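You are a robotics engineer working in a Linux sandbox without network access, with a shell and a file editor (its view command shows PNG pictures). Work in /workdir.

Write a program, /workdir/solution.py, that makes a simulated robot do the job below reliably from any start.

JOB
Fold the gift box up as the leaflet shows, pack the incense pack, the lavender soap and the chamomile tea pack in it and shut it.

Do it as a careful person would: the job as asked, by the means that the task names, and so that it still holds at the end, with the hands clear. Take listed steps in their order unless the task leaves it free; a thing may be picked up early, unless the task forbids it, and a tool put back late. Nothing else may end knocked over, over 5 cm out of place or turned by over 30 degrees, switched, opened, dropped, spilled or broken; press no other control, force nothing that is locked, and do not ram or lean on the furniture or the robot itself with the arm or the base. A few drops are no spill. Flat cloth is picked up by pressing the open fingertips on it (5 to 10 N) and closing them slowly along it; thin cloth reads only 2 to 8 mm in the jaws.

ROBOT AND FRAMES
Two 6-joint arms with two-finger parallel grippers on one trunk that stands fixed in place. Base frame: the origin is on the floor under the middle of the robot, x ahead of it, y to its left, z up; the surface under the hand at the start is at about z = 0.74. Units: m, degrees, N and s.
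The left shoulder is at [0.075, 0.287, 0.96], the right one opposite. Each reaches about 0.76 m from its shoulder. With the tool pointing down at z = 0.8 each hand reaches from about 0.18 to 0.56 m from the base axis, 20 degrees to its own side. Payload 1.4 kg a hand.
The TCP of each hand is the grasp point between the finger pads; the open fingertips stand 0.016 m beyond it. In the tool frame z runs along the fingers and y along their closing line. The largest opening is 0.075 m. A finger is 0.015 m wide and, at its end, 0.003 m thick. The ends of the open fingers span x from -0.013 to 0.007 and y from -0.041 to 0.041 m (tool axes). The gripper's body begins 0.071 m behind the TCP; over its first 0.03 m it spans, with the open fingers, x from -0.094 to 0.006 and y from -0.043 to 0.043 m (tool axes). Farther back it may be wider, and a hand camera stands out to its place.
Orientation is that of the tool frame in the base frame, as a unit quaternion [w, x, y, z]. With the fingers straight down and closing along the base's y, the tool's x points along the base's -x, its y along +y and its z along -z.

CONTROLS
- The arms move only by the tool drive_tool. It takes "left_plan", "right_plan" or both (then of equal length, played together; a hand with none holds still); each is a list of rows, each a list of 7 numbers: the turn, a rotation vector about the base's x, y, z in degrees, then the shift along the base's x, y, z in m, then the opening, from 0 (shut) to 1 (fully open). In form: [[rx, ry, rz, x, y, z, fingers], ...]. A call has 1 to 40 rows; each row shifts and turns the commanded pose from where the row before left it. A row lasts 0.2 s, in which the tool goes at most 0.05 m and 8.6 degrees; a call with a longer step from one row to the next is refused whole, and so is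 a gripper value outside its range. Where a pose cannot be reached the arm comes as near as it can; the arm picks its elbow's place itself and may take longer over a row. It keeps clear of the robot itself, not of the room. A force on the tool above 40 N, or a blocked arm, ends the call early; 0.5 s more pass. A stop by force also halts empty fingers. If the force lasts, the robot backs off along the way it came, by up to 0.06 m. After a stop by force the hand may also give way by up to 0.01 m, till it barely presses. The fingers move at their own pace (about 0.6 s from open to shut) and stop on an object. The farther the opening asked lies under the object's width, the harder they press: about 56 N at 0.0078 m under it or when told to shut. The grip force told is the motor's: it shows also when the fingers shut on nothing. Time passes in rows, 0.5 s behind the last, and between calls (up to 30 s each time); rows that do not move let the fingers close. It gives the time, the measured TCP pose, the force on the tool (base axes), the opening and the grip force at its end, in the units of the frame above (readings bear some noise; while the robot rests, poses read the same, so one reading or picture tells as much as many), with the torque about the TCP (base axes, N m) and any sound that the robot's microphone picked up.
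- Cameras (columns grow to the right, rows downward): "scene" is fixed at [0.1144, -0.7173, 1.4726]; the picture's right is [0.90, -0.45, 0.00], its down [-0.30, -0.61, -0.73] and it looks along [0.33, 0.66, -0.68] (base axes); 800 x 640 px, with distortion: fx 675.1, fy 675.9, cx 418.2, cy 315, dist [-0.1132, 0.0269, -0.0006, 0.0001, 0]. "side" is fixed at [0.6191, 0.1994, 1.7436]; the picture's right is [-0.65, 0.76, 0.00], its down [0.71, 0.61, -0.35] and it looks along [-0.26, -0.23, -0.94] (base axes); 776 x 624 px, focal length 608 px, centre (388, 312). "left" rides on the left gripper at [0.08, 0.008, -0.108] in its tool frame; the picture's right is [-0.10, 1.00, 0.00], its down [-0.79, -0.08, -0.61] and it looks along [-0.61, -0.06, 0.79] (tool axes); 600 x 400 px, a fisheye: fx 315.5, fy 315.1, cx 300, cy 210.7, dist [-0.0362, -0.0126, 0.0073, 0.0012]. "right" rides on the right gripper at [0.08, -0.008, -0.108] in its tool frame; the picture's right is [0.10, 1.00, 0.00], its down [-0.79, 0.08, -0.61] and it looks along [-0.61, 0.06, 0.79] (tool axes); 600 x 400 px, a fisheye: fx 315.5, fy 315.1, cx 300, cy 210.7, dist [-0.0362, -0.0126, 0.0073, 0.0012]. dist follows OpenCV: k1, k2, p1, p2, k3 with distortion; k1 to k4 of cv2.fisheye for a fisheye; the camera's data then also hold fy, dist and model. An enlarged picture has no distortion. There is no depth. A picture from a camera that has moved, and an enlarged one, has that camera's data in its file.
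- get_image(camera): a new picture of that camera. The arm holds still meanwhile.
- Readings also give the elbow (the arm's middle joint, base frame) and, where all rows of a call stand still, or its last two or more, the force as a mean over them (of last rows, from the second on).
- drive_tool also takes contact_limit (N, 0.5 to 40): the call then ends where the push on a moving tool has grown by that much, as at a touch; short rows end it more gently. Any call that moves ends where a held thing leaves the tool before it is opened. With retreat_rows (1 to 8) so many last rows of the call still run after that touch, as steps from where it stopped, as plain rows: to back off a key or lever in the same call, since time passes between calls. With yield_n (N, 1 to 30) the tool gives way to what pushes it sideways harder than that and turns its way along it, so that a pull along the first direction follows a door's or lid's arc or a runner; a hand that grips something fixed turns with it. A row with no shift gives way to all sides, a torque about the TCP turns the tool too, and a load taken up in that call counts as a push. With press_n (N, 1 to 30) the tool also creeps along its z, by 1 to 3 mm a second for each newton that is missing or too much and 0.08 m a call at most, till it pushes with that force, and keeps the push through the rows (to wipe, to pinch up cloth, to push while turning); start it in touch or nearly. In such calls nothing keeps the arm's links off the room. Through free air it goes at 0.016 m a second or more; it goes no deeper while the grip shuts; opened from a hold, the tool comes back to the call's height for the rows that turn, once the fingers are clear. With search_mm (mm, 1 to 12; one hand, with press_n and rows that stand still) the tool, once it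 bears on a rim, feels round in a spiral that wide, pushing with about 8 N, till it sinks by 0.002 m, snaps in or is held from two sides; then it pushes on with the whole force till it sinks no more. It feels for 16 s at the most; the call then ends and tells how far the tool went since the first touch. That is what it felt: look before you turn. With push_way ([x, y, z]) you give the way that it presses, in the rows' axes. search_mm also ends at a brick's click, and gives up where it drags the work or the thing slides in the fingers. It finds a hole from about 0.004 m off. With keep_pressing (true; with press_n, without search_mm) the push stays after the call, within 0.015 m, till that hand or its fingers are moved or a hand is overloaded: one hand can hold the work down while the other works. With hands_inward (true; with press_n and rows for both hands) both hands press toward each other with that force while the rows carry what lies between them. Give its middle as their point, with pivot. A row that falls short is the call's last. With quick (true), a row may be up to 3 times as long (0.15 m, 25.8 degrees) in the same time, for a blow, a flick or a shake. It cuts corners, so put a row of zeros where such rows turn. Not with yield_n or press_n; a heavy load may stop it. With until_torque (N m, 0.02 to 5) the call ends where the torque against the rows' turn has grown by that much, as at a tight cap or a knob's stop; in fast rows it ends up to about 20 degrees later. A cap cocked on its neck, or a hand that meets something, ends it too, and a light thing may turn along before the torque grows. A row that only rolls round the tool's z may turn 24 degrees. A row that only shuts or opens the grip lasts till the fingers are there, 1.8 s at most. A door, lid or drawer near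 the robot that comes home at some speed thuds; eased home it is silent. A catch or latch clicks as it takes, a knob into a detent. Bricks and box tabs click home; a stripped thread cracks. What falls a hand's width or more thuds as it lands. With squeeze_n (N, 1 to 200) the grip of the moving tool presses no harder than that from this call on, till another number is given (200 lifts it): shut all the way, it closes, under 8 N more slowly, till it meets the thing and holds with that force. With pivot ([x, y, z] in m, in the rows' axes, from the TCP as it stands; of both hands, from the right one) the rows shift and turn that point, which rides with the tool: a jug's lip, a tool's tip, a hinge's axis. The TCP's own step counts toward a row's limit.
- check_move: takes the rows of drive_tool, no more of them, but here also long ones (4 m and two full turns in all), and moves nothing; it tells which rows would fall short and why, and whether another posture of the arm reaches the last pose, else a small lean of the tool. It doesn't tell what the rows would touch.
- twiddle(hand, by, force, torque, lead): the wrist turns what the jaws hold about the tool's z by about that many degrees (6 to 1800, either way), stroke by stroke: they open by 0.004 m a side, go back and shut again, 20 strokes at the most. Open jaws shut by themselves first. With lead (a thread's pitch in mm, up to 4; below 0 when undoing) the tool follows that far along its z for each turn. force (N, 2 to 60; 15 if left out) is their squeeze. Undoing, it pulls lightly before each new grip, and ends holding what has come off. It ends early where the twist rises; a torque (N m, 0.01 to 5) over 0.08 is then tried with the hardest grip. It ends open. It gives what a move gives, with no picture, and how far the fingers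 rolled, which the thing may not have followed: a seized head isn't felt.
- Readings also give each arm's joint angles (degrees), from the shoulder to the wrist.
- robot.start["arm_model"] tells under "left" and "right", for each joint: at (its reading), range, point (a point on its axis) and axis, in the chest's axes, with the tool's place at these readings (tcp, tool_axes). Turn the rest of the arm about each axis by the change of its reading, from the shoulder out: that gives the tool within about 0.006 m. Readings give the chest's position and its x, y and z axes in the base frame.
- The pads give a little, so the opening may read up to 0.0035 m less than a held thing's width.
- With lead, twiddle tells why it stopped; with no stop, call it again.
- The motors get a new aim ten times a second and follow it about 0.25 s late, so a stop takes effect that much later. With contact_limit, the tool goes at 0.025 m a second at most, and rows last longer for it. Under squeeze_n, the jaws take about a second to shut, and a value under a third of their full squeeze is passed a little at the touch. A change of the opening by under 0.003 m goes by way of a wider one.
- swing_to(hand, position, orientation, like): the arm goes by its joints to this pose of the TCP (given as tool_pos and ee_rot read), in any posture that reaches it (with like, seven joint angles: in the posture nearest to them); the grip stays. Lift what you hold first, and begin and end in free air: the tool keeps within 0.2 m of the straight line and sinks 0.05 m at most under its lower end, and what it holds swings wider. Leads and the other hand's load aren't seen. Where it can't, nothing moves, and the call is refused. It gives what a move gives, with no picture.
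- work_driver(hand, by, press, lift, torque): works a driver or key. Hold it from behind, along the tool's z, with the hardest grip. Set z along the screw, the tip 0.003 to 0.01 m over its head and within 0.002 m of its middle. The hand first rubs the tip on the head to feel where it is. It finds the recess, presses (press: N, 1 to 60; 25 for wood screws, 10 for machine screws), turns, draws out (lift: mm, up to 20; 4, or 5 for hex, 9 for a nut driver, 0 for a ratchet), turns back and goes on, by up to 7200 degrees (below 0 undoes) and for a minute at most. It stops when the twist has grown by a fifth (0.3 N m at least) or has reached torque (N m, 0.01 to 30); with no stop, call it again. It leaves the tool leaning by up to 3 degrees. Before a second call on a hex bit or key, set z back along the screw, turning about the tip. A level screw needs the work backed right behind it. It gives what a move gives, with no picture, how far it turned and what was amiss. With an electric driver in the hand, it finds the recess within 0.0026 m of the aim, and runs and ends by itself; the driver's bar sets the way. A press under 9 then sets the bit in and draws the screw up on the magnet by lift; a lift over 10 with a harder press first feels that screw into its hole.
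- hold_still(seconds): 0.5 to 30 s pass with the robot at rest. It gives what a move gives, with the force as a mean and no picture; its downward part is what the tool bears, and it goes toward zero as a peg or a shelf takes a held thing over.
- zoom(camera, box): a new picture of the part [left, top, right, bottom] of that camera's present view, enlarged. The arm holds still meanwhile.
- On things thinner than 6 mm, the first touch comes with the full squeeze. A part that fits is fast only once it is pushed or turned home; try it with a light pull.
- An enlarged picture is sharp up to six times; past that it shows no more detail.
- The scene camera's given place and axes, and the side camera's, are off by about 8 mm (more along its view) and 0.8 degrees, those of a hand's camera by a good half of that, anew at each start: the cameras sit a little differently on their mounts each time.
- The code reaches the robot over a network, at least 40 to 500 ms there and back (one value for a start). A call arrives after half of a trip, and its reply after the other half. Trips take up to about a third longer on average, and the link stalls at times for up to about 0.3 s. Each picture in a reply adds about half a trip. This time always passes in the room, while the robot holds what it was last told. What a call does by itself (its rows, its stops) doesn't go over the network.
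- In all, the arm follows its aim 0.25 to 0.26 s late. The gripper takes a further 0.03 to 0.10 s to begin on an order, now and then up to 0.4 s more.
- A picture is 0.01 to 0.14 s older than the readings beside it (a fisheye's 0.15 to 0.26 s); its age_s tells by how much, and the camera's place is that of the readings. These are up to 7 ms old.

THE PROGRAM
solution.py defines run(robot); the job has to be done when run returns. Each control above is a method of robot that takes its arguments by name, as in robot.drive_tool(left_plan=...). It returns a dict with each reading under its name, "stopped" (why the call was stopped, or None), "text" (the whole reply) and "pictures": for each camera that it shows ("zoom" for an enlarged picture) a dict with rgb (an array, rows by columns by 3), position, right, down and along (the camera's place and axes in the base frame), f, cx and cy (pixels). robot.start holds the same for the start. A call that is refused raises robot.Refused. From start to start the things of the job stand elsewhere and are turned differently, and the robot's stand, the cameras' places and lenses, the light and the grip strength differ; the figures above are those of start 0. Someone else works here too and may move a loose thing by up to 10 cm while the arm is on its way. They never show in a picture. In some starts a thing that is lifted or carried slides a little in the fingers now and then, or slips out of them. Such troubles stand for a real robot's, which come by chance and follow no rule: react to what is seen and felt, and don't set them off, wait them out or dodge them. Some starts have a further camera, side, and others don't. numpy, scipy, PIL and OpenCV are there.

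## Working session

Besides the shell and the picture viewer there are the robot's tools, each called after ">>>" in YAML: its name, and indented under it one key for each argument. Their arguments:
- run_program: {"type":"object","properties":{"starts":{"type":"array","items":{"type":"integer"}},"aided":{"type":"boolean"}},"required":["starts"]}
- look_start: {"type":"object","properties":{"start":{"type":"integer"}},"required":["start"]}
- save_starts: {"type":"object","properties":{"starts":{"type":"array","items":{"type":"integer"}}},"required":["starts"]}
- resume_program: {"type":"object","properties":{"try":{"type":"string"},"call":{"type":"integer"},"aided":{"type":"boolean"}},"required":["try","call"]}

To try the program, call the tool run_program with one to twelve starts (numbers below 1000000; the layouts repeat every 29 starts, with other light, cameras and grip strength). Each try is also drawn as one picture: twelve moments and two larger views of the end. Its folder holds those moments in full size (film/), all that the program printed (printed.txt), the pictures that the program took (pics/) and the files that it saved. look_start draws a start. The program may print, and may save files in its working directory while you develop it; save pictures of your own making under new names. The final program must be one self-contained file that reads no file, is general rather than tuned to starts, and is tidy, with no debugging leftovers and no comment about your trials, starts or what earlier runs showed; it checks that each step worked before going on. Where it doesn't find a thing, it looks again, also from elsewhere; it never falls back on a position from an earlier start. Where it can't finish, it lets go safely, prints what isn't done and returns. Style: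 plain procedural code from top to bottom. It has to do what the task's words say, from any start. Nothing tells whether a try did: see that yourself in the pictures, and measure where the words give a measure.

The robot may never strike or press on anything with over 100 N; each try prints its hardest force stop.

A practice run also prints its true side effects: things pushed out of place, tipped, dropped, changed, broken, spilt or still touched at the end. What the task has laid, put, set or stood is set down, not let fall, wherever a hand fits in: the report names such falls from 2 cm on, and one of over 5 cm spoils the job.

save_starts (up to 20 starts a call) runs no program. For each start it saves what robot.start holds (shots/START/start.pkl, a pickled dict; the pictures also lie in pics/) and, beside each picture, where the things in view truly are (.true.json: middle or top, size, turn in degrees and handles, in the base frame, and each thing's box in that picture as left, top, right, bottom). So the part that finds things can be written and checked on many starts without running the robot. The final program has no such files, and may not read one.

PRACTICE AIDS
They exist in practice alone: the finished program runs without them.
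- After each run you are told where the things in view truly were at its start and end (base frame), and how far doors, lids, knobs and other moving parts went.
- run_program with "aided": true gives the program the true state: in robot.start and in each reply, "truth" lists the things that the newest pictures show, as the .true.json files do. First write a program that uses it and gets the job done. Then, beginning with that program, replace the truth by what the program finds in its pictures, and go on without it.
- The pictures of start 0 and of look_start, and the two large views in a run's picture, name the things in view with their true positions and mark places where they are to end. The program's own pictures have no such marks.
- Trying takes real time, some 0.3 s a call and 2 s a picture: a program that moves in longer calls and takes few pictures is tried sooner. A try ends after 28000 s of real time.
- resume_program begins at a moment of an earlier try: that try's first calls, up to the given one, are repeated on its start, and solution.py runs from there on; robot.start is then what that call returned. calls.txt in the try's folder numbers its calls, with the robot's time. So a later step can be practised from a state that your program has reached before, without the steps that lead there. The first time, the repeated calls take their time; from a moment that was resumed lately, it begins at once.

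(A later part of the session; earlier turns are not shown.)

```bash
cd /workdir && cat fin/3_motion.py
```

```text
# ---------------------------------------------------------------- talking to the robot

NO_ERROR = (np.zeros(3), np.eye(3))


def real(hand):
    """The robot's own name for this hand."""
    return hand if link.mirror > 0 else {'left': 'right', 'right': 'left'}[hand]


def reflection():
    return np.diag([1.0, link.mirror, 1.0])


def reading(reply, hand):
    w, x, y, z = reply[real(hand) + '_ee_rot']
    M = reflection()
    return Pose(M @ reply[real(hand) + '_tool_pos'] * 1000, M @ Rotation.from_quat([x, y, z, w]).as_matrix() @ M,
                reply[real(hand) + '_grip_width'] * 1000)


def take_stock(mirror):
    """Sets the arms' state up from the latest readings, plain (1) or mirrored (-1)."""
    link.mirror = mirror
    for hand, arm in arms.items():
        arm.read = arm.command = reading(link.reply, hand)
        arm.error, arm.cast = NO_ERROR, None
        tool, camera = reading(link.robot.start, hand), link.robot.start['pictures'][real(hand)]
        axes = reflection() @ np.array([camera['right'], camera['down'], camera['along']]).T * [mirror, 1, 1]
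        arm.mount = (tool.R.T @ (reflection() @ camera['position'] * 1000 - tool.p),
                     tool.R.T @ Rotation.from_matrix(axes).as_matrix())


def call(control, **arguments):
    try:
        link.reply = getattr(link.robot, control)(**arguments)
    except link.robot.Refused as refusal:
        raise Mishap(f'the robot refused a move ({refusal})')
    link.clicks += sum(line.count('click') for line in link.reply['text'].split('\n') if line.startswith('heard'))
    for hand, arm in arms.items():
        arm.read = reading(link.reply, hand)
    dev_called()  #D
    return link.reply


def wait(seconds):
    call('hold_still', seconds=float(seconds))


def picture(hand):
    """A new picture of this hand's camera, with its colours sorted and its place as well as it is known."""
    arm = arms[hand]
    camera = link.robot.get_image(camera=real(hand))['pictures'][real(hand)]
    rgb = cv2.GaussianBlur(camera['rgb'][:, ::link.mirror].astype(np.float32), (0, 0), 0.7)
    if arm.cast is None:
        arm.cast = colour_cast(rgb)
    p, R = arm.read.p + arm.error[0], arm.error[1] @ arm.read.R
    view = SimpleNamespace(rgb=rgb * np.exp([-arm.cast[0], 0, -arm.cast[1]]).astype(np.float32), dist=camera['dist'],
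                           focal=np.array([camera['f'], camera['fy']]), tool=p, eye=p + R @ arm.mount[0], axes=R @ arm.mount[1],
                           centre=np.array([camera['cx'] if link.mirror > 0 else rgb.shape[1] - 1 - camera['cx'], camera['cy']]))
    view.hidden = own_hand(view, arm.mount, arm.read.grip)
    view.colours = sort_colours(view)
    view.evidence = card_evidence(view)
    dev_view(hand, view)  #D
    return view


# ---------------------------------------------------------------- poses

def aim(yaw, pitch=0, roll=0):
    """Tool axes with the fingers down and the camera's side toward `yaw`. The fingers then swing toward the camera's
    side by `pitch`, and along their closing line by `roll`."""
    return turn(yaw * Z) @ np.diag([1.0, -1, -1]) @ turn(pitch * Y) @ turn(-roll * X)


def tip_at(point, R, grip=0, finger=0):
    """The pose that puts the end of one finger's pad (1 or -1), or the middle between both (0), at this point."""
    return Pose(np.array(point, float) - R @ [0, finger * grip / 2, 16], R, grip)


def tip_of(pose):
    return pose.p + 16 * pose.R[:, 2]


def shifted(pose, shift, grip=None):
    return Pose(pose.p + shift, pose.R, pose.grip if grip is None else grip)


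def backed(pose, distance):
    return shifted(pose, -distance * pose.R[:, 2])


def swung(pose, point, vector):
    R = turn(vector)
    return Pose(point + R @ (pose.p - point), R @ pose.R, pose.grip)


def to_box(pose):
    return Pose(box.axes.T @ (pose.p - box.origin), box.axes.T @ pose.R, pose.grip)


def to_base(pose):
    return Pose(box.origin + box.axes @ pose.p, box.axes @ pose.R, pose.grip)


def corrected(hand, pose):
    """A pose in the arm's own terms, as it truly lies in the box frame."""
    shift, R = arms[hand].error
    return to_box(Pose(pose.p + shift, R @ pose.R, pose.grip))


def measured(hand):
    return corrected(hand, arms[hand].read)


def commanded(hand):
    return corrected(hand, arms[hand].command)


def sink(hand, point, force):
    """How far the command must lie below this point of the box frame for the soft arm to press on it with that force."""
    return force * norm((box.origin + box.axes @ point - shoulder(hand))[:2]) ** 2 / 1.05e5


# ---------------------------------------------------------------- moving

def between(a, b, speed=30, spin=7):
    shift, vector = b.p - a.p, turn_of(b.R @ a.R.T)
    count = int(max(1, np.ceil(norm(shift) / speed - 1e-6), np.ceil(norm(vector) / spin - 1e-6)))
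    return [Pose(a.p + shift * f, turn(vector * f) @ a.R, a.grip + (b.grip - a.grip) * f if b.grip else 0)
            for f in np.arange(1, count + 1) / count]


def row(a, b):
    M = reflection()
    return [*map(float, M @ turn_of(b.R @ a.R.T) * link.mirror), *map(float, M @ (b.p - a.p) / 1000), float(min(b.grip / 75, 1))]


def drive(paths, jolts=0, **options):
    """Plays the hands' paths, one pose a row. A call that breaks off harmlessly is taken up again, and so many
    stops by force as `jolts` allows."""
    breaks = 0
    while any(paths.values()):
        count = min(40, max(map(len, paths.values())))
        plans = {}
        for hand, path in paths.items():
            path += [path[-1] if path else arms[hand].command] * (count - len(path))
            plans[real(hand) + '_plan'] = [row(a, b) for a, b in zip([arms[hand].command] + path, path[:count])]
        reply = call('drive_tool', **plans, **options)
        stop = reply['stopped'] or ''
        short = [hand for hand in paths if re.search(f'^{real(hand)}.*reach', reply['text'], re.MULTILINE)]
        stopped_row = re.search(r'row (\d+)', stop)
        done = min(int(stopped_row[1]), count) if stopped_row else count
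        for hand, arm in arms.items():
            if hand in paths:
                arm.command, paths[hand] = paths[hand][done - 1], paths[hand][done:]
            if stop or hand in short:
                goal, arm.command = arm.command, arm.read._replace(grip=arm.command.grip)
                if hand in paths and (stop or norm(goal.p - arm.read.p) > 6):
                    paths[hand] = between(arm.command, goal) + paths[hand] + [(paths[hand] or [goal])[-1]]
        breaks += bool(stop or short)
        jolts -= bool(stop) and 'left the tool' not in stop
        check(jolts >= 0, 'the arm met something')
        check(breaks < 4, 'the arm cannot follow its path')


def move(speed=30, spin=7, linger=1, **ways):
    """Takes each hand that is named through its poses, which are given in the box frame."""
    paths = {}
    for hand, poses in ways.items():
        path, (shift, R) = [arms[hand].command], arms[hand].error
        for pose in map(to_base, poses):
            path += between(path[-1], Pose(pose.p - shift, R.T @ pose.R, pose.grip), speed, spin)
        paths[hand] = path[1:] + path[-1:] * linger
    drive(paths)


def go(hand, *poses, **pace):
    move(**{hand: poses}, **pace)


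def nudge(hand, shift, **pace):
    go(hand, shifted(commanded(hand), shift), **pace)


def jaws(hand, opening, squeeze=200):
    """Opens or shuts the fingers, and gives the width at which they stand."""
    drive({hand: [arms[hand].command._replace(grip=opening)] * (3 if opening else 5)}, jolts=2, squeeze_n=squeeze)
    dev_state('jaws', hand)  #D
    return arms[hand].read.grip


def settle(hand, pose, near, rounds=3):
    """Corrects the command until the soft arm has truly come to this pose."""
    for _ in range(rounds):
        now, command = measured(hand), commanded(hand)
        shift, R = pose.p - now.p, pose.R @ now.R.T
        if norm(shift) < near and norm(turn_of(R)) < 1:
            return
        go(hand, Pose(command.p + shift, R @ command.R, pose.grip))


def within_reach(hand, pose):
    """This pose (base frame), drawn toward the shoulder as far as the arm needs it."""
    inward = unit((shoulder(hand) - pose.p) * [1, 1, 0])
    return next((near for step in range(0, 250, 10) if joint_margin(hand, near := shifted(pose, step * inward)) > 8), pose)


def travel(hand, goal):
    """To a pose (box frame) over the top of everything; the wrist turns by way of its middle position."""
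    arms[hand].error = NO_ERROR
    start, end = (pose._replace(p=np.r_[pose.p[:2], max(pose.p[2], TABLE + 230)])
                  for pose in (arms[hand].command, to_base(goal)))
    middle = (start.p + end.p) / 2
    high = (start, Pose(middle, aim(heading(shoulder(hand) - middle)), goal.grip), end)
    go(hand, *(to_box(within_reach(hand, pose)) for pose in high), goal, spin=8)


def rest_pose(hand):
    return to_box(Pose(np.array([290.0, 330 * SIDE[hand], TABLE + 245]), aim(180), 75))


def let_go():
    """Opens the fingers, draws them off whatever they touch and takes both hands up out of the way."""
    for hand, arm in arms.items():
        arm.error = NO_ERROR
        if arm.command.grip < 30 and arm.read.grip > 1:
            jaws(hand, min(arm.read.grip + 16, 75))
    for hand in sorted(SIDE, key=lambda hand: -arms[hand].read.p[2]):
        if arms[hand].read.p[2] < TABLE + 230:
            go(hand, backed(measured(hand)._replace(grip=arms[hand].command.grip), 60), speed=15)
        travel(hand, rest_pose(hand))


# ---------------------------------------------------------------- keeping track of the box

def look(hand, free=None, slack=(8, 3), moved=False, guesses=()):
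    """Measures the box, and the creases in `free`, with this hand's camera. What differs from the expected is put down
    to the arm's error or, if the box may have `moved`, to the box. `guesses` are other states it may be in."""
    arm = arms[hand]
    fit = fit_box(picture(hand), box.origin, box.axes, [box.angles] + [{**box.angles, **guess} for guess in guesses], free or {}, slack)
    dev_fit(hand, fit, free, slack, guesses)  #D
    check(fit.count >= 12 and fit.bare < 0.3, 'the box is not as it was thought to be')
    box.angles = fit.angles
    R = fit.axes @ arm.mount[1].T
    p = fit.eye - R @ arm.mount[0]
    if moved:
        box.axes = turn(turn_of(arm.read.R @ R.T)[2] * Z)
        box.origin = np.r_[(arm.read.p - box.axes @ p)[:2], TABLE]
    arm.error = (box.origin + box.axes @ p - arm.read.p, box.axes @ R @ arm.read.R.T)


def other_angles(name, angles):
    """After a mishap, a crease may stand at any of these angles."""
    return [{name: angle} for angle in angles] if link.attempt else []


def survey():
    """Four pictures of the table from high up, from other places at each attempt."""
    views, aside = [], (0, 50, -40, 25)[link.attempt % 4]
    for outer in SIDE:
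        ways = {}
        for hand, arm in arms.items():
            arm.error = NO_ERROR
            x, y, pitch = (400, 360, 10) if hand == outer else (340, 120, 22)
            ways[hand] = [to_box(Pose(np.array([x, (y + aside) * SIDE[hand], TABLE + 260]), aim(180, pitch), 0))]
        move(**ways, linger=3)
        views += [picture(hand) for hand in SIDE]
    move(**{hand: [rest_pose(hand)] for hand in SIDE})
    return views


def find_box(views, yaws):
    """Searches the whole table for the box, turned by about one of these angles."""
    rims = panel_rims(box.angles)
    free = {'back': 12, 'lid': 8} if box.angles.get('back', 0) > 10 else {}
    fits = []
    for yaw in yaws:
        places = [(np.array([x, y, TABLE]), turn((yaw + twist) * Z))
                  for x in range(220, 550, 40) for y in range(-280, 281, 40) for twist in range(-60, 61, 15)]
        for place in sorted(places, key=lambda place: -overlap(views, rims, *place))[:2]:
            state = fit_silhouette(views, *place, box.angles, free, (30, 10))[1:]
            fits.append((sum(fit_silhouette([view], *state, {}, (25, 5))[0] for view in views), state))
    score, (box.origin, box.axes, box.angles) = max(fits, key=lambda fit: fit[0])
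    link.note('find_box', [round(fit[0]) for fit in fits], dev_box())  #D
    check(score > 600, 'the box is not to be seen')
```

```bash
cd /workdir && cat fin/4_box.py
```

```text
# ---------------------------------------------------------------- getting hold of the blank

def place_box(x, y, yaw):
    """Moves the box frame, so that a hand which holds the box takes it along with its next move."""
    box.origin, box.axes = np.array([x, y, TABLE], float), turn(yaw * Z)


def flat_spot(hand, limits, shift=np.zeros(3)):
    """The pose (box frame) in which this hand touches the flat middle of the blank, where the arm is most at ease."""
    y = 150 if hand == 'left' else -45
    x = np.clip(335 - (box.origin + box.axes @ (y * Y + shift / 2))[0], *limits)
    return tip_at([x, y, 0], box.axes.T @ aim(180 - 30 * SIDE[hand], -8))


def find_blank():
    """Finds the blank and the things to pack, and measures how the cameras sit on the hands."""
    views = survey()
    find_box(views, (0, 180))
    if box.axes[0, 0] < 0:
        take_stock(-link.mirror)
        views = survey()
        find_box(views, (0,))
    link.views = views
    find_items(views)
    for hand, arm in arms.items():
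        travel(hand, shifted(flat_spot(hand, (-55, 20)), 90 * Z, 75))
        look(hand, slack=(25, 6), moved=True)
        go(hand, shifted(flat_spot(hand, (-55, 20)), 45 * Z, 75), linger=3)
        arm.mount = calibrate_mount(picture(hand), arm.mount, arm.read.grip)
        look(hand, moved=True)
        travel(hand, rest_pose(hand))


def drag_box(x, y, yaw, near):
    """Presses on the blank with both hands and slides it to this place, stroke by stroke."""
    limits = (-55, 55) if box.angles.get('side+', 0) < 10 else (-15, 15)
    for stroke in range(10):
        shift, twist = box.axes.T @ ([x, y, TABLE] - box.origin), turn_of(turn(yaw * Z) @ box.axes.T)[2]
        if norm(shift) < near and abs(twist) < 0.45 * near:
            return
        share = 1 / max(1, norm(shift) / 80, abs(twist) / 20)
        shift, twist = share * shift, share * twist
        spots = {hand: flat_spot(hand, limits, shift) for hand in SIDE}
        for hand, spot in spots.items():
            if not stroke:
                travel(hand, shifted(spot, 70 * Z))
        move(**{hand: [shifted(spot, 70 * Z), shifted(spot, 12 * Z)] for hand, spot in spots.items()})
        ways = {}
        for hand, spot in spots.items():
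            way = turn(twist * Z) @ spot.p + shift - spot.p
            way += 0.25 * way + min(14, 2 * norm(way)) * unit(way)
            ways[hand] = [shifted(spot, along + (CARD - sink(hand, spot.p + along, 6)) * Z) for along in (0 * way, way)]
        move(**{hand: way[:1] for hand, way in ways.items()}, speed=8)
        move(**{hand: way[1:] for hand, way in ways.items()}, speed=10, linger=2)
        box.origin, box.axes = box.origin + box.axes @ shift, box.axes @ turn(twist * Z)
        move(**{hand: [shifted(measured(hand), up * Z, 0) for up in (5, 80)] for hand in SIDE}, speed=15)
        look('right', slack=(20, 6), moved=True)
    raise Mishap('the blank does not slide to its place')


def holder_axes(hand):
    return aim(180, -15, -25 * SIDE[hand])


def hold_down(hand, x, y, force):
    depth = min(28, sink(hand, [x, y, 0], force)) - 4
    go(hand, tip_at([x, y, 70], holder_axes(hand)), tip_at([x, y, 12], holder_axes(hand)), speed=25)
    go(hand, tip_at([x, y, -depth], holder_axes(hand)), speed=8)


def lift_off(hand):
    go(hand, *(Pose(measured(hand).p + up * Z, holder_axes(hand), 0) for up in (5, 80)), speed=15)


def check_card(hand, complaint):
    check(1 < arms[hand].read.grip < 5, complaint)


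def pinch_card(hand, name):
    jaws(hand, 0)
    check_card(hand, f'the fingers missed the panel {name}')


def dwell(hand, name, seconds):
    """Card keeps about 0.6 of the angle at which it is held for some seconds, so every crease is overbent."""
    wait(seconds)
    dev_state('dwell', hand)  #D
    check_card(hand, f'the panel {name} slid out of the fingers')


# ---------------------------------------------------------------- leaflet, step 2: the sides

def pinch_ear(s):
    """The flat blank's only handle: the right hand grips a front ear from edge to edge, one finger in the cut beside it."""
    R, t = panel_frames(box.angles)[named('ear', s)]

    def pose(dx, dy, height):
        flat = tip_at([s * (92.9 + dx), -139.2 + dy, height - CARD / 2], aim(90 - 5 * s), 43, -s)
        return Pose(R @ flat.p + t, R @ flat.R, flat.grip)
    go('right', pose(0, 0, 60), pose(0, 0, 20), linger=2)
    look('right', slack=(12, 4), moved=True)
    for dx, dy in ((0, 0), (-0.7, -0.5), (0.7, -0.5), (0, -1), (-1.5, -1), (1.5, -1)):
        settle('right', pose(dx, dy, 8), 0.7)
        look('right', slack=(4, 2))
        settle('right', pose(dx, dy, 4.5), 0.5)
        above = commanded('right')
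        nudge('right', -(5.5 + sink('right', above.p, 3)) * R[:, 2], speed=4, linger=2)
        dev_state('down', 'right')  #D
        if (tip_of(measured('right')) - t) @ R[:, 2] < 1.8:
            if 29 < jaws('right', 0) < 36:
                return
            jaws('right', 43)
        go('right', shifted(above, 8 * R[:, 2]), speed=6)
    raise Mishap('the fingers find no hold on the ear')


def on_side(s, angle, radius, grip=0, height=0):
    """The left hand astride a side that stands at this angle, its tip that far from the crease."""
    R = turn(s * (90 - angle) * Y)
    return tip_at(np.array([91.6 * s, 42, CARD / 2 + height]) + radius * R[:, 2], R @ aim(90, -35), grip)


def fold_side(s):
    """The right hand raises the side a little by its ear. The left hand takes the side over and creases it."""
    name, other = named('side', s), named('side', -s)
    lean, raised, folding, end = (68, 52, (365, -100, 11), (365, -100, 0)) if s > 0 else (75, 50, (350, -100, 16), (372, -105, 13))
    drag_box(*((345, -100, 14) if s > 0 else (365, -100, 3)), near=10 if s > 0 or link.attempt else 20)
    go('left', tip_at([10, 120, 130], aim(105, -20), 54))

    def astride(angle, radius):
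        aside = 35 * s * np.sin(np.radians(lean - min(angle, lean))) / np.sin(np.radians(lean))
        return shifted(on_side(s, lean, radius, 44), aside * X)

    def look_at_side(angle, guesses=()):
        go('left', shifted(astride(angle, 62), [-20 * s, 10, 15]), astride(angle, 58), speed=25)
        look('left', {other: 2, name: 6}, (10, 4), guesses=guesses)
    if link.attempt:
        look_at_side(raised, other_angles(name, (0, 25, 55, 85)))
        if box.angles[name] < 10:
            box.angles[name] = 0
        go('left', tip_at([10, 120, 130], aim(105, -20), 54))
    by_ear = box.angles.get(name, 0) < 42
    if by_ear:
        go('right', tip_at([50 * s, -150, 110], aim(120), 60))
        pinch_ear(s)
        held, start = commanded('right'), box.angles.get(name, 0)
        hinge = tip_of(held) - s * 21.5 * held.R[:, 1] + Z
        go('right', *(swung(held, hinge, -s * angle * Y) for angle in np.linspace(0, raised - start, 4)[1:]), spin=4)
        box.angles[name] = raised
    look_at_side(box.angles[name])
    angle = box.angles[name]
    check(angle > 40, 'the side did not rise')
    settle('left', astride(angle, 50), 2, rounds=1)
    nudge('left', astride(angle, 20).p - measured('left').p, speed=12)
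    settle('left', astride(angle, 20), 2.5, rounds=2)
    jaws('left', 0)
    if by_ear:
        jaws('right', 41)
        off = commanded('right')
        go('right', shifted(off, [0, -15, 18]), shifted(off, [0, -35, 25]), tip_at([100 * s, -190, 70], aim(90, 0, 30 * s), 50),
           tip_at([-60, -230, 110], aim(120), 60))
    check_card('left', 'the fingers missed the side')
    box.origin = box.origin + box.axes @ (astride(angle, 20).p - on_side(s, lean, 20).p)
    box.angles[name] = lean
    look('left', {name: 3}, (6, 3), moved=True)
    radius = np.clip(norm((tip_of(measured('left')) - [91.6 * s, 0, CARD / 2])[::2]), 14, 32)
    go('left', on_side(s, 90, radius, height=3), linger=0)
    place_box(*folding)
    press = -sink('left', 90 * s * X, 3)
    go('left', on_side(s, 90, radius, height=3), speed=12, spin=3)
    go('left', *(on_side(s, angle, radius, height=press) for angle in np.linspace(90, 150, 7)), spin=5, linger=2)
    box.angles.update({name: 85, named('ear', s): -13, named('rear', s): -13})
    dwell('left', name, 10)
    go('left', *(on_side(s, angle, radius, height=press / 2) for angle in (134, 119, 103, 88)), on_side(s, 88, radius, height=3),
       spin=6, linger=0)
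    place_box(*end)
    go('left', on_side(s, 88, radius, height=3), on_side(s, 88, radius, height=-1), speed=12, spin=3)
    jaws('left', 40)
    go('left', on_side(s, 90, 75, 40), speed=12, spin=3)
    look('left', {other: 2, name: 5}, (12, 4), moved=True)
    check(box.angles[name] > 74, 'the side sprang back')


# ---------------------------------------------------------------- leaflet, step 3: the four ears

def on_ear(name, angle, away, grip=0, height=29, skew=0):
    """A hand astride an ear from above, its camera toward the ear's free end or `away` from it."""
    s, end = (1 if name[-1] == '+' else -1), (1 if name.startswith('rear') else -1)
    direction = end * (90 + s * angle)
    point = np.array([92.6 * s, 78.3 * end, height + (0 if away else 2)]) + (31 if away else 43) * turn(direction * Z)[:, 0]
    return tip_at(point, aim(direction + 180 * away + s * end * skew), grip)


def fold_ear(hand, name, away, skew, entry):
    def pose(angle, grip, height):
        return on_ear(name, angle, away, grip, height, skew)
    go(hand, entry, pose(-13, 40, 75), pose(-13, 40, 60), spin=8)
    look(hand, {'side+': 2, 'side-': 2, name: 5}, guesses=other_angles(name, (-13, 15, 45, 75)))
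    start = box.angles[name]
    go(hand, pose(start, 40, 58), pose(start, 40, 29), speed=15)
    pinch_card(hand, name)
    go(hand, *(on_ear(name, angle, away) for angle in np.linspace(start + skew, 149, 9)), linger=2)
    dwell(hand, name, 8)
    go(hand, *(on_ear(name, angle, away) for angle in (128, 106, 85)), linger=0)
    jaws(hand, 24)
    box.angles[name] = 88
    box.folded.add(name)
    go(hand, on_ear(name, 85, away, 24, 70))


def fold_ears():
    drag_box(372, -105, 13, near=22)
    if not box.folded >= {'ear+', 'ear-', 'rear-'}:
        go('left', tip_at([0, 150, 120], aim(135, -15), 60), tip_at([55, 240, 80], holder_axes('left'), 60))
        hold_down('left', 55, 240, 7)
        for name, away, skew, entry in (('ear+', False, 0, tip_at([60, -130, 100], aim(200), 40)),
                                        ('ear-', True, 15, tip_at([0, -110, 90], aim(170), 40)),
                                        ('rear-', True, 0, tip_at([-70, 40, 90], aim(250), 40))):
            if name not in box.folded:
                fold_ear('right', name, away, skew, entry)
    go('right', tip_at([-20, -60, 100], aim(180), 40), tip_at([0, -140, 80], holder_axes('right')))
    hold_down('right', 0, -150, 7)
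    if measured('left').p[2] < 60:
        lift_off('left')
    if 'rear+' not in box.folded:
        fold_ear('left', 'rear+', False, 0, tip_at([70, 150, 90], aim(120), 40))
    lift_off('right')
    go('left', tip_at([40, 130, 130], aim(150), 40), rest_pose('left'))


# ---------------------------------------------------------------- leaflet, steps 4 and 5: the front wall

ROLLED = {'front': 90, 'top': 82, 'inner': 98}


def look_at_front():
    go('right', tip_at([0, -130, 130], aim(150), 40), tip_at([-70, -150, 120], aim(180, -25, 15), 60))
    guesses = [{'front': 0, 'top': 0, 'inner': 0}, {'front': 25, 'top': 0, 'inner': 0}, {'front': 52, 'top': 55, 'inner': 10},
               {'front': 52, 'top': 55, 'inner': 58}, ROLLED]
    look('right', {'front': 5, 'top': 5 if link.attempt else 0.5}, (12, 4), moved=True, guesses=guesses if link.attempt else ())


def start_front_crease():
    """Tips the box forward by a side, so that the table bends the front wall up enough for a finger to get under it."""
    def pose(tilt, grip=0, height=24, press=0):
        return shifted(swung(tip_at([92.3, -42, height], aim(90, -25), grip), -81.5 * Y, tilt * X), -press * Z)
    go('right', tip_at([60, -80, 110], aim(130), 40), pose(0, 40, 62))
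    look('right', {'side+': 2, 'side-': 2}, moved=True)
    go('right', pose(0, 40, 58), pose(0, 40), speed=15)
    pinch_card('right', 'side+')
    go('right', *(pose(tilt, press=3) for tilt in np.linspace(0, 55, 6)), spin=4, linger=2)
    box.angles['front'] = 24
    wait(5)
    go('right', *(pose(tilt) for tilt in np.linspace(55, 0, 6)), spin=4)
    jaws('right', 40)
    go('right', pose(0, 40, 70))


def on_wall(height, grip, roll=0, inward=0):
    return tip_at([0, inward - 78.3, height], aim(180, -10, roll), grip)


def roll_front_wall():
    """One finger pushes the wall up and its inner half over the ears. Then both fingers press the halves together."""
    def pose(front, top, inner, radius, slope, grip, gap, lead=0):
        R, t = panel_frames({'front': front, 'top': top, 'inner': inner})['inner']
        return tip_at(R @ [0, -136.5 - radius, -CARD / 2 - gap] + t + lead * Y, aim(180, -10, 90 - slope), grip, 1)
    go('left', tip_at([0, 60, 120], holder_axes('left')))
    hold_down('left', 0, 25, 9)
    look('right', slack=(4, 2))
    start = min(box.angles['front'], 35)
    go('right', tip_at([0, -225, 70], aim(180, -10, 35)), shifted(pose(start, 0, 0, 28, 55, 0, 18), -35 * Y),
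       pose(start, 0, 0, 28, 55, 0, 14), speed=20)
    for stage in ((40, 5, 5, 26, 55, 0, 2, 3), (60, 12, 8, 26, 58, 10, 2, 6), (78, 15, 10, 28, 62, 35, 2, 9),
                  (90, 30, 12, 30, 65, 50, 2, 12), (90, 50, 25, 32, 65, 54, 0, 10), (90, 65, 45, 35, 68, 54, -2, 6),
                  (90, 75, 62, 38, 72, 48, -4, 2)):
        go('right', pose(*stage), speed=10)
    go('right', on_wall(4, 34, 10, 4), on_wall(-6, 30, 3, 2), speed=5, spin=4)
    dev_state('low', 'right')  #D
    lift_off('left')
    go('left', tip_at([0, 200, 150], holder_axes('left')))
    go('right', on_wall(2, 30), on_wall(3, 14), speed=6, spin=4, linger=0)
    check(7 < jaws('right', 0) < 12, 'the inner wall did not come down')
    box.angles.update(ROLLED)
    jaws('right', 13)


def seat_tabs():
    """Strokes the inner wall down with a light grip, and presses on the wall's top, until both tabs have clicked."""
    for squeeze, force in ((6, 10), (10, 14), (4, 18)):
        if link.clicks < 2:
            go('right', on_wall(22, 15), speed=8)
            jaws('right', 0, squeeze)
            go('right', on_wall(8 - sink('right', -78 * Y, force), 0), speed=4, linger=2)
            dev_state('stroke', 'right')  #D
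            jaws('right', 15)
        if link.clicks < 2:
            go('right', on_wall(70, 22), tip_at([0, -76, 75], aim(90), 30), spin=8)
            look('right', slack=(8, 3), moved=True)
            settle('right', tip_at([0, -76, 62], aim(90)), 1.5, rounds=1)
            above = commanded('right')
            nudge('right', -(10 + sink('right', -76 * Y, force)) * Z, speed=6, linger=2)
            dev_state('seat', 'right')  #D
            go('right', shifted(above, 10 * Z), on_wall(72, 30), spin=8)
            look('right', slack=(8, 3), moved=True)
    jaws('right', 30)
    go('right', on_wall(72, 30))


def fold_front_wall():
    if box.angles.get('front', 0) < 80:
        drag_box(372, -105, 13, near=25)
    look_at_front()
    if box.angles['front'] < 15:
        start_front_crease()
        look_at_front()
        check(box.angles['front'] > 15, 'the front wall did not rise')
    if box.angles['front'] < 80:
        link.clicks = 0
        roll_front_wall()
    else:
        go('right', on_wall(72, 30), on_wall(40, 30))
    seat_tabs()
    check(link.clicks >= 2 or link.attempt > 1, 'the tabs did not click home')
    go('left', rest_pose('left'))


# ---------------------------------------------------------------- leaflet, steps 6 and 7: back wall, wings and flap

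def wall_grip(tilt=0):
    return shifted(swung(tip_at([0, -78.3, 18], aim(180, -25)), 81.5 * Y, -tilt * X), -2 * Z)


def look_over_wall():
    travel('right', tip_at([-60, -90, 130], aim(180, -25), 40))
    look('right', slack=(20, 6), moved=True)


def holds_wall():
    return arms['right'].command.grip == 0 and 7 < arms['right'].read.grip < 12


def carry_box(x, y, yaw):
    """The right hand slides the box to this place by its front wall, and keeps hold of it."""
    if not holds_wall():
        look_over_wall()
        go('right', shifted(wall_grip(), 55 * Z, 30))
        go('right', shifted(wall_grip(), 0, 30), speed=15)
        jaws('right', 0, 28)
    check(holds_wall(), 'the fingers missed the front wall')
    held = commanded('right')
    place_box(x, y, yaw)
    go('right', shifted(held, Z), held, speed=10, spin=3)


def release_wall():
    jaws('right', 14)
    jaws('right', 30)
    nudge('right', 60 * Z)


def behind_lid(back, lid, y, gap=3):
    """The shut left hand on the outside of the lid, at the blank's Y."""
    R, t = panel_frames({'back': back, 'lid': lid})['lid']
    return tip_at(R @ [0, y, -CARD / 2 - gap] + t, aim(180, -10, -35))


def lid_guesses(steps):
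    return [{'back': box.angles.get('back', 0) + step} for step in steps]


def look_at_lid(steps=(-12, 12)):
    travel('left', tip_at([-60, 230, 220], aim(180, -25, -20), 60))
    look('left', {'back': 5, 'lid': 3}, (12, 4), guesses=lid_guesses(steps))


def get_behind_lid(y):
    back, lid = box.angles['back'], box.angles['lid']
    ready = behind_lid(back, lid, y, 25)
    go('left', Pose(np.r_[0, ready.p[1] + 55, 230], ready.R, 0), shifted(ready, 55 * Y), behind_lid(back, lid, y, 20))


def raise_back_wall():
    """Tips the box backward, so that the table starts the crease, and then pushes the lid up and over."""
    carry_box(388, -118, 7)
    if link.attempt:
        look_at_lid((-20, 20, 40))
    if box.angles.get('back', 0) < 12:
        go('left', rest_pose('left'))
        go('right', *(wall_grip(tilt) for tilt in np.linspace(0, 50, 5)), spin=4)
        box.angles['back'] = 17
        wait(6)
        go('right', *(wall_grip(tilt) for tilt in np.linspace(50, 0, 5)), spin=4)
        check(holds_wall(), 'the front wall slid out of the fingers')
        look_at_lid((-10, 8))
        check(box.angles['back'] > 10, 'the back wall did not rise')
    get_behind_lid(300)
    stages = [stage for stage in ((35, 3), (55, 6), (75, 12), (88, 22), (90, 38)) if stage[0] > box.angles['back']]
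    go('left', *(behind_lid(*stage, 300) for stage in stages), speed=15)
    box.angles.update(back=44, lid=16)
    wait(9)
    go('left', behind_lid(75, 25, 300), behind_lid(55, 15, 300), shifted(behind_lid(55, 15, 300), [0, 60, 15]), speed=20)


def astride_panel(name, point, direction, up, angles, grip=0):
    """A hand that grips a panel at this point of the blank, its fingers along `direction` in the panel's plane."""
    z, y = turn(direction * Z)[:, 0], up * Z
    R, t = panel_frames({**box.angles, **angles})[name]
    return tip_at(R @ [*point, 0] + t, R @ np.array([np.cross(y, z), y, z]).T, grip)


def lid_still_up():
    if box.angles['back'] < 25:
        box.angles['lid'] = min(box.angles['lid'], 20)
        raise_back_wall()


def fold_wing(s):
    name = named('wing', s)

    def pose(angle, grip=0):
        return astride_panel(name, (113 * s, 244), -98 if s > 0 else -86, -s, {name: angle}, grip)
    carry_box(*((385, -120, 15) if s > 0 else (400, -125, 15)))
    if link.attempt:
        look_at_lid()
        lid_still_up()
        travel('left', backed(pose(0, 58), 75))
    go('left', backed(pose(0, 58), 62), backed(pose(0, 58), 45), spin=8)
    look('left', {'back': 4, 'lid': 2, name: 8 if link.attempt else 0.5}, (10, 3),
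         guesses=lid_guesses((-8, 8)) + other_angles(name, (0, 30, 60)))
    start = box.angles[name]
    go('left', backed(pose(start, 58), 40), pose(start, 58), speed=15)
    pinch_card('left', name)
    go('left', *(pose(angle) for angle in np.linspace(start, 150, 9)), linger=2)
    dwell('left', name, 9)
    go('left', *(pose(angle) for angle in (128, 106, 84)), linger=0)
    jaws('left', 24)
    go('left', backed(pose(84, 24), 60))
    box.angles.update({name: 87, 'back': box.angles['back'] - 3, 'lid': box.angles['lid'] - 1})


def fold_flap():
    """The flap is creased less than the wings, so that it will press on the front wall and keep the lid shut."""
    def pose(back, lid, flap, grip=0):
        return astride_panel('flap', (0, 302), -50, -1, {'back': back, 'lid': lid, 'flap': flap}, grip)
    carry_box(372, -115, 0)
    if link.attempt:
        look_at_lid()
        lid_still_up()
    ready = backed(pose(box.angles['back'], box.angles['lid'], 0, 70), 55)
    lookout = shifted(ready, -45 * ready.R[:, 1])
    if link.attempt:
        travel('left', lookout)
    go('left', lookout, spin=8)
    look('left', {'back': 4, 'lid': 2, 'flap': 8 if link.attempt else 2}, (10, 3),
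         guesses=lid_guesses((-8, 8)) + other_angles('flap', (0, 30, 60)))
    start = np.array([box.angles[name] for name in ('back', 'lid', 'flap')])
    go('left', backed(pose(*start, 70), 45), pose(*start, 70), speed=15)
    pinch_card('left', 'flap')
    goal = np.array([19, 6, 128])
    go('left', *(pose(*(start + (goal - start) * [lower, lower, fold]))
                 for lower, fold in ((0.25, 0.15), (0.5, 0.3), (0.75, 0.45), (1, 0.6), (1, 0.8), (1, 1))), speed=15, spin=5, linger=2)
    dwell('left', 'flap', 9)
    go('left', pose(19, 6, 109), pose(23, 8, 90), pose(29, 11, 77), speed=15, spin=5, linger=0)
    jaws('left', 24)
    go('left', backed(pose(29, 11, 77, 24), 50), speed=15)
    box.angles.update(back=23, lid=16, flap=73)
    travel('left', rest_pose('left'))


def set_box_down():
    carry_box(372, -30, 0)
    release_wall()
    look_over_wall()
    look('right', {'back': 5}, guesses=lid_guesses((-10, 10)))
    travel('right', rest_pose('right'))


# ---------------------------------------------------------------- leaflet, step 8: shutting the lid

SHUT = {'back': 89, 'lid': 92, 'flap': 87}
SPRUNG = {'back': 51, 'lid': 46, 'flap': 80}


def shoehorn(lean, grip, depth=11):
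    """The right hand astride the front wall, leaning out, so that its inner finger guides the flap in."""
    R = aim(180, -10, lean)
    return tip_at(np.array([0, -73, 53.5]) + depth * R[:, 2], R, grip, 1)


def lid_is_shut():
    travel('left', tip_at([-70, 130, 220], aim(180, -5, -20), 60))
    look('left', {'back': 4, 'lid': 4}, (15, 5), moved=True, guesses=[SHUT, SPRUNG, {'back': 85, 'lid': 75}, {'back': 25, 'lid': 18}])
    travel('left', rest_pose('left'))
    return box.angles['back'] + box.angles['lid'] > 173


def shut_lid():
    if link.attempt and lid_is_shut():
        return
    if norm(box.origin[:2] - [372, -35]) > 25 or abs(heading(box.axes[:, 0])) > 8:
        set_box_down()
    look_over_wall()
    look_at_lid()
    go('right', on_wall(75, 26), on_wall(36, 26))
    jaws('right', 0, 20)
    check(holds_wall(), 'the fingers missed the front wall')
    get_behind_lid(258)
    stages = [stage for stage in ((50, 14), (65, 16)) if sum(stage) > box.angles['back'] + box.angles['lid']]
    lid = max(22, box.angles['lid'])
    go('left', *(behind_lid(*stage, 258) for stage in stages), behind_lid(85, lid, 258), speed=15)
    go('right', shoehorn(0, 22), shoehorn(20, 22), shoehorn(40, 22), speed=10, spin=6)
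    box.angles.update(SPRUNG)
    go('left', *(behind_lid(90, angle, 252 - angle / 5) for angle in (36, 44, 52, 60) if angle > lid), speed=8)
    dev_state('60', 'left')  #D
    check(tip_of(measured('left'))[2] < 135, 'a wing has caught on a side')
    for angle, lean, grip in ((65, 28, 18), (70, 18, 14), (75, 12, 12), (82, 10, 12), (87, 10, 12)):
        move(left=[behind_lid(90, angle, 240, 0)], right=[shoehorn(lean, grip)], speed=4, spin=3, linger=2)
        dev_state(str(angle), 'left')  #D
    move(left=[behind_lid(90, 90, 240, -4)], right=[shoehorn(14, 14, 0), shoehorn(20, 16, -15)], speed=3, spin=3)
    dev_state('out', 'left')  #D
    go('right', shoehorn(30, 16, -90), speed=12)
    if tip_of(measured('left'))[2] < 68:
        go('left', behind_lid(90, 90, 245, -14), speed=5)
        wait(12)
    dev_state('press', 'left')  #D
    go('left', behind_lid(90, 90, 245, 15), speed=3)
    go('left', behind_lid(90, 90, 245, 70), shifted(behind_lid(90, 90, 245, 70), [0, 120, 80]))
    travel('right', rest_pose('right'))
    wait(5)
    box.angles.update(SHUT)
    check(lid_is_shut(), 'the lid sprang open')
```

```bash
cd /workdir && cat fin/5_items.py fin/6_run.py fin/dev.py
```

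```text
# ---------------------------------------------------------------- the things to pack

# X, Y and the direction of the long side, in the box frame
PLACES = {'incense pack': (0, 46, 0), 'lavender soap': (36, -19, 90), 'chamomile tea pack': (-36, -19, 90)}
WORK_AREA = np.float32(both_halves([(70, -280), (165, -160), (165, 290), (110, 350)]))
WORK_PLACES = ((345, -100, 16), (365, -100, 0), (372, -105, 13), (388, -118, 7), (372, -20, 0))
HAND_BALLS = np.array([(80, 0, -120, 30), (-44, 0, -90, 65), (-25, 35, -20, 22), (-25, -35, -20, 22)])


def find_items(views):
    for name in ITEMS:
        fits = [fit for view in views if (fit := spot_item(view, name))]
        items[name] = max(fits, key=lambda fit: fit.quality, default=None)
        dev_item('survey', name)  #D


def look_at_item(hand, name):
    items[name] = spot_item(picture(hand), name, give=4)
    dev_item('near', name)  #D
    check(items[name], 'it is not where it was seen')


def at_ease(hand, pose):
    """Whether the arm reaches this pose (base frame) and the room above it, clear of the robot's own stand."""
    parts = pose.p + HAND_BALLS[:, :3] @ pose.R.T
    return (parts[:, 0] - HAND_BALLS[:, 3]).min() > 165 and min(joint_margin(hand, shifted(pose, up * Z)) for up in (0, 45)) > 6


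def best_grasp(name, hands=SIDE):
    """The plainest grasp across the thing that an arm reaches: its awkwardness, the hand and the pose (base frame)."""
    item, width = items[name], ITEMS[name][1]
    card = np.vstack(panel_rims(box.angles)) @ box.axes.T + box.origin
    grip = width + 20 if inside_box(name, 25) else 75
    grasps = []
    for hand, flip, skew, pitch, lean in product(hands, (0, 180), (0, 15, -15, 28, -28, 38, -38), (-15, -25, -35, -45, -5), (0, 10, -10)):
        pose = tip_at(item.centre + (0.6 * abs(lean) - 5.5) * Z, aim(item.yaw + flip + skew, pitch, lean), grip)
        if at_ease(hand, pose):
            parts = pose.p + HAND_BALLS[:, :3] @ pose.R.T
            clash = max(0, (HAND_BALLS[:, 3:] - norm(parts[:, None] - card)).max())
            far = norm(pose.p - shoulder(hand)) / 1000
            grasps.append((abs(skew) / 10 + abs(lean) / 5 + abs(pitch + 15) / 40 + clash / 10 + far / 2, hand, pose))
    check(grasps, 'no hand reaches it')
    return min(grasps, key=lambda grasp: grasp[0])


def pick_up(name):
    """Gives the hand and the pose (base frame) in which it has gripped the thing."""
    check(items[name], 'it is not to be seen')
    _, hand, pose = best_grasp(name)
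    travel(hand, to_box(within_reach(hand, shifted(pose, 100 * Z))))
    for _ in range(4):
        before = pose
        look_at_item(hand, name)
        pose = best_grasp(name, [hand])[2]
        low = arms[hand].read.p[2] < pose.p[2] + 60
        if low and norm(pose.p - before.p) < 12 and norm(turn_of(pose.R @ before.R.T)) < 12:
            break
        if norm(turn_of(pose.R @ before.R.T)) > 90:
            travel(hand, to_box(shifted(pose, 45 * Z)))
        go(hand, to_box(shifted(pose, 45 * Z)), spin=8)
    settle(hand, to_box(shifted(pose, 32 * Z)), 2, rounds=2)
    nudge(hand, -32 * Z, speed=12)
    check(arms[hand].read.p[2] < pose.p[2] + 7, 'a finger landed on something')
    check(-5 < jaws(hand, 0, 20) - ITEMS[name][1] < 22, 'the fingers missed it')
    return hand, pose


def put_down(hand, name, pose):
    """Lowers the held thing to this pose (box frame), lets go of it and draws the fingers up."""
    above = shifted(pose, 55 * Z)
    settle(hand, above, 1.5, rounds=2)
    check(arms[hand].read.grip > ITEMS[name][1] - 12, 'it slipped out of the fingers')
    nudge(hand, -57 * Z, speed=10)
    jaws(hand, min(arms[hand].read.grip + 10, 75))
    nudge(hand, 70 * Z, speed=20)


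def in_the_way(name, centre, yaw):
    """How deep the thing would lie in the room that the blank and the hands need."""
    rim = cuboid(ITEMS[name], centre, yaw)
    here = np.array([*box.origin[:2], heading(box.axes[:, 0])])
    depths = []
    for x, y, turned in (*np.linspace(here, WORK_PLACES[0], 3), *WORK_PLACES):
        points = (rim - [x, y, 0]) @ turn(turned * Z)
        depths += [cv2.pointPolygonTest(WORK_AREA, tuple(point[:2]), True) for point in points[:len(rim) // 2]]
    return max(0, *depths)


def parking_place(name, hand, grasp):
    """A pose (base frame) that sets the thing down on free cloth, out of the way and easy to reach."""
    places = []
    for x, y in product(range(280, 620, 30), range(310, 560, 30)):
        centre = np.array([x, y * SIDE[hand], TABLE + 10])
        yaw = heading(shoulder(hand) - centre)
        twist = turn((yaw - heading(np.cross(grasp.R[:, 1], -Z))) * Z)
        pose = Pose(centre * [1, 1, 0] + twist @ ((grasp.p - items[name].centre) * [1, 1, 0]) + grasp.p[2] * Z, twist @ grasp.R, 0)
        if not at_ease(hand, pose) or not at_ease(hand, tip_at(centre, aim(yaw, -25))):
            continue
        ground = cuboid(np.add(ITEMS[name], (70, 50, 0)) * [1, 1, 0], centre - 10 * Z, yaw)
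        uvs = [pixels(view, ground)[None] for view in link.views]
        cloth = sum(sample(view.colours['cloth'] + view.colours[name], uv) for view, uv in zip(link.views, uvs))
        seen = sum(sample(np.float32(view.hidden == 0), uv) for view, uv in zip(link.views, uvs))
        crowding = sum(max(0, 130 - norm(other.centre - centre)) for other in items.values() if other and other is not items[name])
        cost = norm(centre - items[name].centre) + 30 * in_the_way(name, centre, yaw) + 30 * crowding + 1500 * (cloth <= seen / 2).mean()
        places.append((cost, centre, yaw, pose))
    check(places, 'there is no place to put it')
    return min(places, key=lambda place: place[0])[1:]


def park(name):
    """Puts a thing aside if it lies where the box is to be folded, or where no hand can grip it squarely."""
    check(items[name], 'it is not to be seen')
    for _ in range(3):
        if best_grasp(name)[0] < 1 and in_the_way(name, items[name].centre, items[name].yaw) < 8:
            return
        hand, grasp = pick_up(name)
        centre, yaw, pose = parking_place(name, hand, grasp)
        go(hand, *(to_box(shifted(p, 45 * Z, 0)) for p in (grasp, pose)), speed=20, spin=6)
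        put_down(hand, name, to_box(pose))
        look_at_item(hand, name)
        travel(hand, rest_pose(hand))
        if norm(items[name].centre - centre) < 30 and best_grasp(name)[0] < 1:
            return


def inside_box(name, margin=0):
    """Whether the thing lies in the box, clear of where the wings and the flap come down."""
    x, y, _ = ((cuboid(ITEMS[name], items[name].centre, items[name].yaw) - box.origin) @ box.axes).T
    return abs(x).max() < 81 + margin and y.min() > -67 - margin and y.max() < 76 + margin


def pack(name):
    """Carries the thing low, past the open lid, and sets it down on the box's floor."""
    if items[name] and inside_box(name, 25):
        hand = 'left'
        look_into_box(hand, name)
        if inside_box(name):
            return travel(hand, rest_pose(hand))
        travel(hand, rest_pose(hand))
    else:
        check(items[name], 'it is not to be seen')
        if best_grasp(name)[0] >= 1.5:
            park(name)
    hand, grasp = pick_up(name)
    x, y, direction = PLACES[name]
    start = to_box(shifted(grasp, 0, 0))

    def pose(x, y, height, yaw):
        twist = turn((yaw - heading(np.cross(start.R[:, 1], -Z))) * Z)
        return tip_at([x, y, height], twist @ start.R)
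    yaw = max((direction, direction + 180), key=lambda yaw: joint_margin(hand, to_base(pose(x, y, 60, yaw))))
    way = [shifted(start, 40 * Z)]
    if start.p[1] > 130:
        way += [pose(150, max(start.p[1] - 60, 150), 60, 100), pose(150, 130, 90, 100)]
    else:
        way += [shifted(start, 80 * Z)]
    go(hand, *way, pose(x, y, 85, yaw), speed=25, spin=8)
    check(arms[hand].read.grip > ITEMS[name][1] - 12, 'it slipped out of the fingers')
    look(hand, slack=(12, 4), moved=True)
    put_down(hand, name, pose(x, y, CARD + tip_of(start)[2] + TABLE + ITEMS[name][2] / 2 - items[name].centre[2], yaw))
    jaws(hand, 75)
    look(hand, slack=(6, 3))
    look_at_item(hand, name)
    travel(hand, rest_pose(hand))
    check(inside_box(name), 'it does not lie well in the box')


def look_into_box(hand, name):
    travel(hand, tip_at([0, -10, 110], aim(120), 75))
    look(hand, slack=(20, 6), moved=True)
    look_at_item(hand, name)


# ---------------------------------------------------------------- the job

def start_afresh(step):
    """After a mishap: hands off, and a new look at the whole table."""
    let_go()
    if step is not find_blank:
        link.views = survey()
        find_box(link.views, [heading(box.axes[:, 0])])
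    if step in (park, pack):
        find_items(link.views)
    elif step is not find_blank:
        look_over_wall()


def carry_out(title, step, *arguments):
    """Tries a step a few times, and tells whether it worked."""
    for link.attempt in range(4):
        try:
            link.note('==', title, link.attempt)  #D
            if link.attempt:
                start_afresh(step)
            step(*arguments)
            return True
        except Mishap as mishap:
            print(f'{title}: {mishap}')
            link.note('!!', mishap)  #D
    return False


def run(robot):
    link.robot, link.reply, link.clicks = robot, robot.start, 0
    take_stock(1)
    place_box(0, 0, 0)
    box.angles, box.folded = {}, set()
    steps = [('find the blank', find_blank),
             *((f'clear the {name} out of the way', park, name) for name in ITEMS),
             ('fold the far side up', fold_side, 1),
             ('fold the near side up', fold_side, -1),
             ('fold the ears in', fold_ears),
             ('fold and lock the front wall', fold_front_wall),
             ('raise the back wall', raise_back_wall),
             ('fold the near wing', fold_wing, -1),
             ('fold the far wing', fold_wing, 1),
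             ('fold the flap', fold_flap),
             ('set the box down for packing', set_box_down),
             *((f'pack the {name}', pack, name) for name in ITEMS),
             ('shut the lid', shut_lid)]
    for number, step in enumerate(steps):
        if not carry_out(*step):
            print('Not done:', '; '.join(title for title, *_ in steps[number:]))
            carry_out('let go', let_go)
            return
    print('The gift box is folded, packed and shut.')


# ---- dev only
import pickle
np.set_printoptions(suppress=True,precision=1,linewidth=200)
SH={'left side':'side-','right side':'side+','left front ear':'ear-','right front ear':'ear+','left back ear':'rear-','right back ear':'rear+','front wall':'front','wall top':'top','inner wall':'inner','back wall':'back','lid':'lid','left lid wing':'wing-','right lid wing':'wing+','lid flap':'flap'}
D=SimpleNamespace(log=[],true={},shown={},things={},views=[],n=0)
def _note(*a): D.log.append(f"{link.reply.get('time_s',0):.0f} "+' '.join(map(str,a)))
link.note=_note
def _v(v): return ','.join(str(int(round(x))) for x in v)
def _truth(r):
    for t in r.get('truth',[]):
        if 'now' in t and t['name'][9:] in SH:
            n=SH[t['name'][9:]]; D.true[n if link.mirror>0 else n.translate({43:45,45:43})]=t['now']
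        elif 'yaw' in t: D.things[t['name']]=t
def _pose(n):
    t=D.things.get(n)
    if t: return np.array(t['centre'])*1000*[1,link.mirror,1],(t['yaw'] if link.mirror>0 else 180-t['yaw'])
def dev_box():
    t=_pose('gift box'); return f"est {_v([*box.origin[:2],heading(box.axes[:,0])])}"+(f" true {_v([*t[0][:2],t[1]])}" if t else '')
def dev_called():
    r=link.reply; _truth(r); D.n+=1
    if r.get('stopped'): _note('STOP',r['stopped'][:75])
    for l in r['text'].split('\n'):
        if not l.startswith(('time_s','left_','right_','chest','left joints','right joints','stopped')) and l.strip(): _note('>>',l[:5]+l[l.find('('):][:110] if 'reach' in l else l[:100])
def _changes():
    ch={k:v for k,v in D.true.items() if abs(v-D.shown.get(k,0))>1.5}; D.shown.update(ch); return ' '.join(f'{k}{v:.0f}' for k,v in ch.items())
def dev_state(tag,h):
    a=arms[h]; F=box.axes.T@reflection()@link.reply[real(h)+'_force']
    _note(tag,h[0],f"w{a.read.grip:.1f} tip {_v(tip_of(measured(h)))} e {_v(measured(h).p-commanded(h).p)} F {_v(F)} |",_changes())
def dev_view(h,v): D.views.append(dict(h=h,t=link.reply.get('time_s',0),view={k:(np.clip(x,0,255).astype(np.uint8) if k=='rgb' else x) for k,x in vars(v).items() if k not in('colours','evidence','hidden')},mount=arms[h].mount,width=arms[h].read.grip,origin=box.origin,axes=box.axes,angles=dict(box.angles),true=dict(D.true)))
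def dev_fit(h,f,free,slack,guesses):
    D.views[-1].update(fit=vars(f),free=free,slack=slack,guesses=guesses); R=f.axes@arms[h].mount[1].T; m=measured(h)
    _note(f"look#{len(D.views)-1} {h[0]} n{f.count} b{f.bare:.2f} d {_v(f.eye-R@arms[h].mount[0]-m.p)} t {_v(turn_of(R@m.R.T))}",*[f"{n}{f.angles[n]:.0f}({D.true.get(n,0):.0f})" for n in free or {}],dev_box())
def dev_item(tag,n):
    i=items[n]; t=_pose(n)
    _note(f'item#{len(D.views)-1}',tag,n[:7],i and f"q{i.quality:.2f} at {_v([*i.centre,i.yaw])} inbox {_v(box.axes.T@(i.centre-box.origin))}",i and t and f"err {_v([*(i.centre-t[0]),(i.yaw-t[1]+90)%180-90])}")
_run=run
def run(robot):
    link.mirror=1; link.reply=robot.start; _truth(robot.start); get=robot.get_image
    def get_image(**k):
        r=get(**k); _truth(r); return r
    try: robot.get_image=get_image
    except Exception: pass
    try: _run(robot)
    finally:
        _note('END',D.n,'calls',{k:round(v) for k,v in D.true.items()}); open('log.txt','w').write('\n'.join(D.log)+'\n'); pickle.dump(D.views,open('views.pkl','wb'))
```

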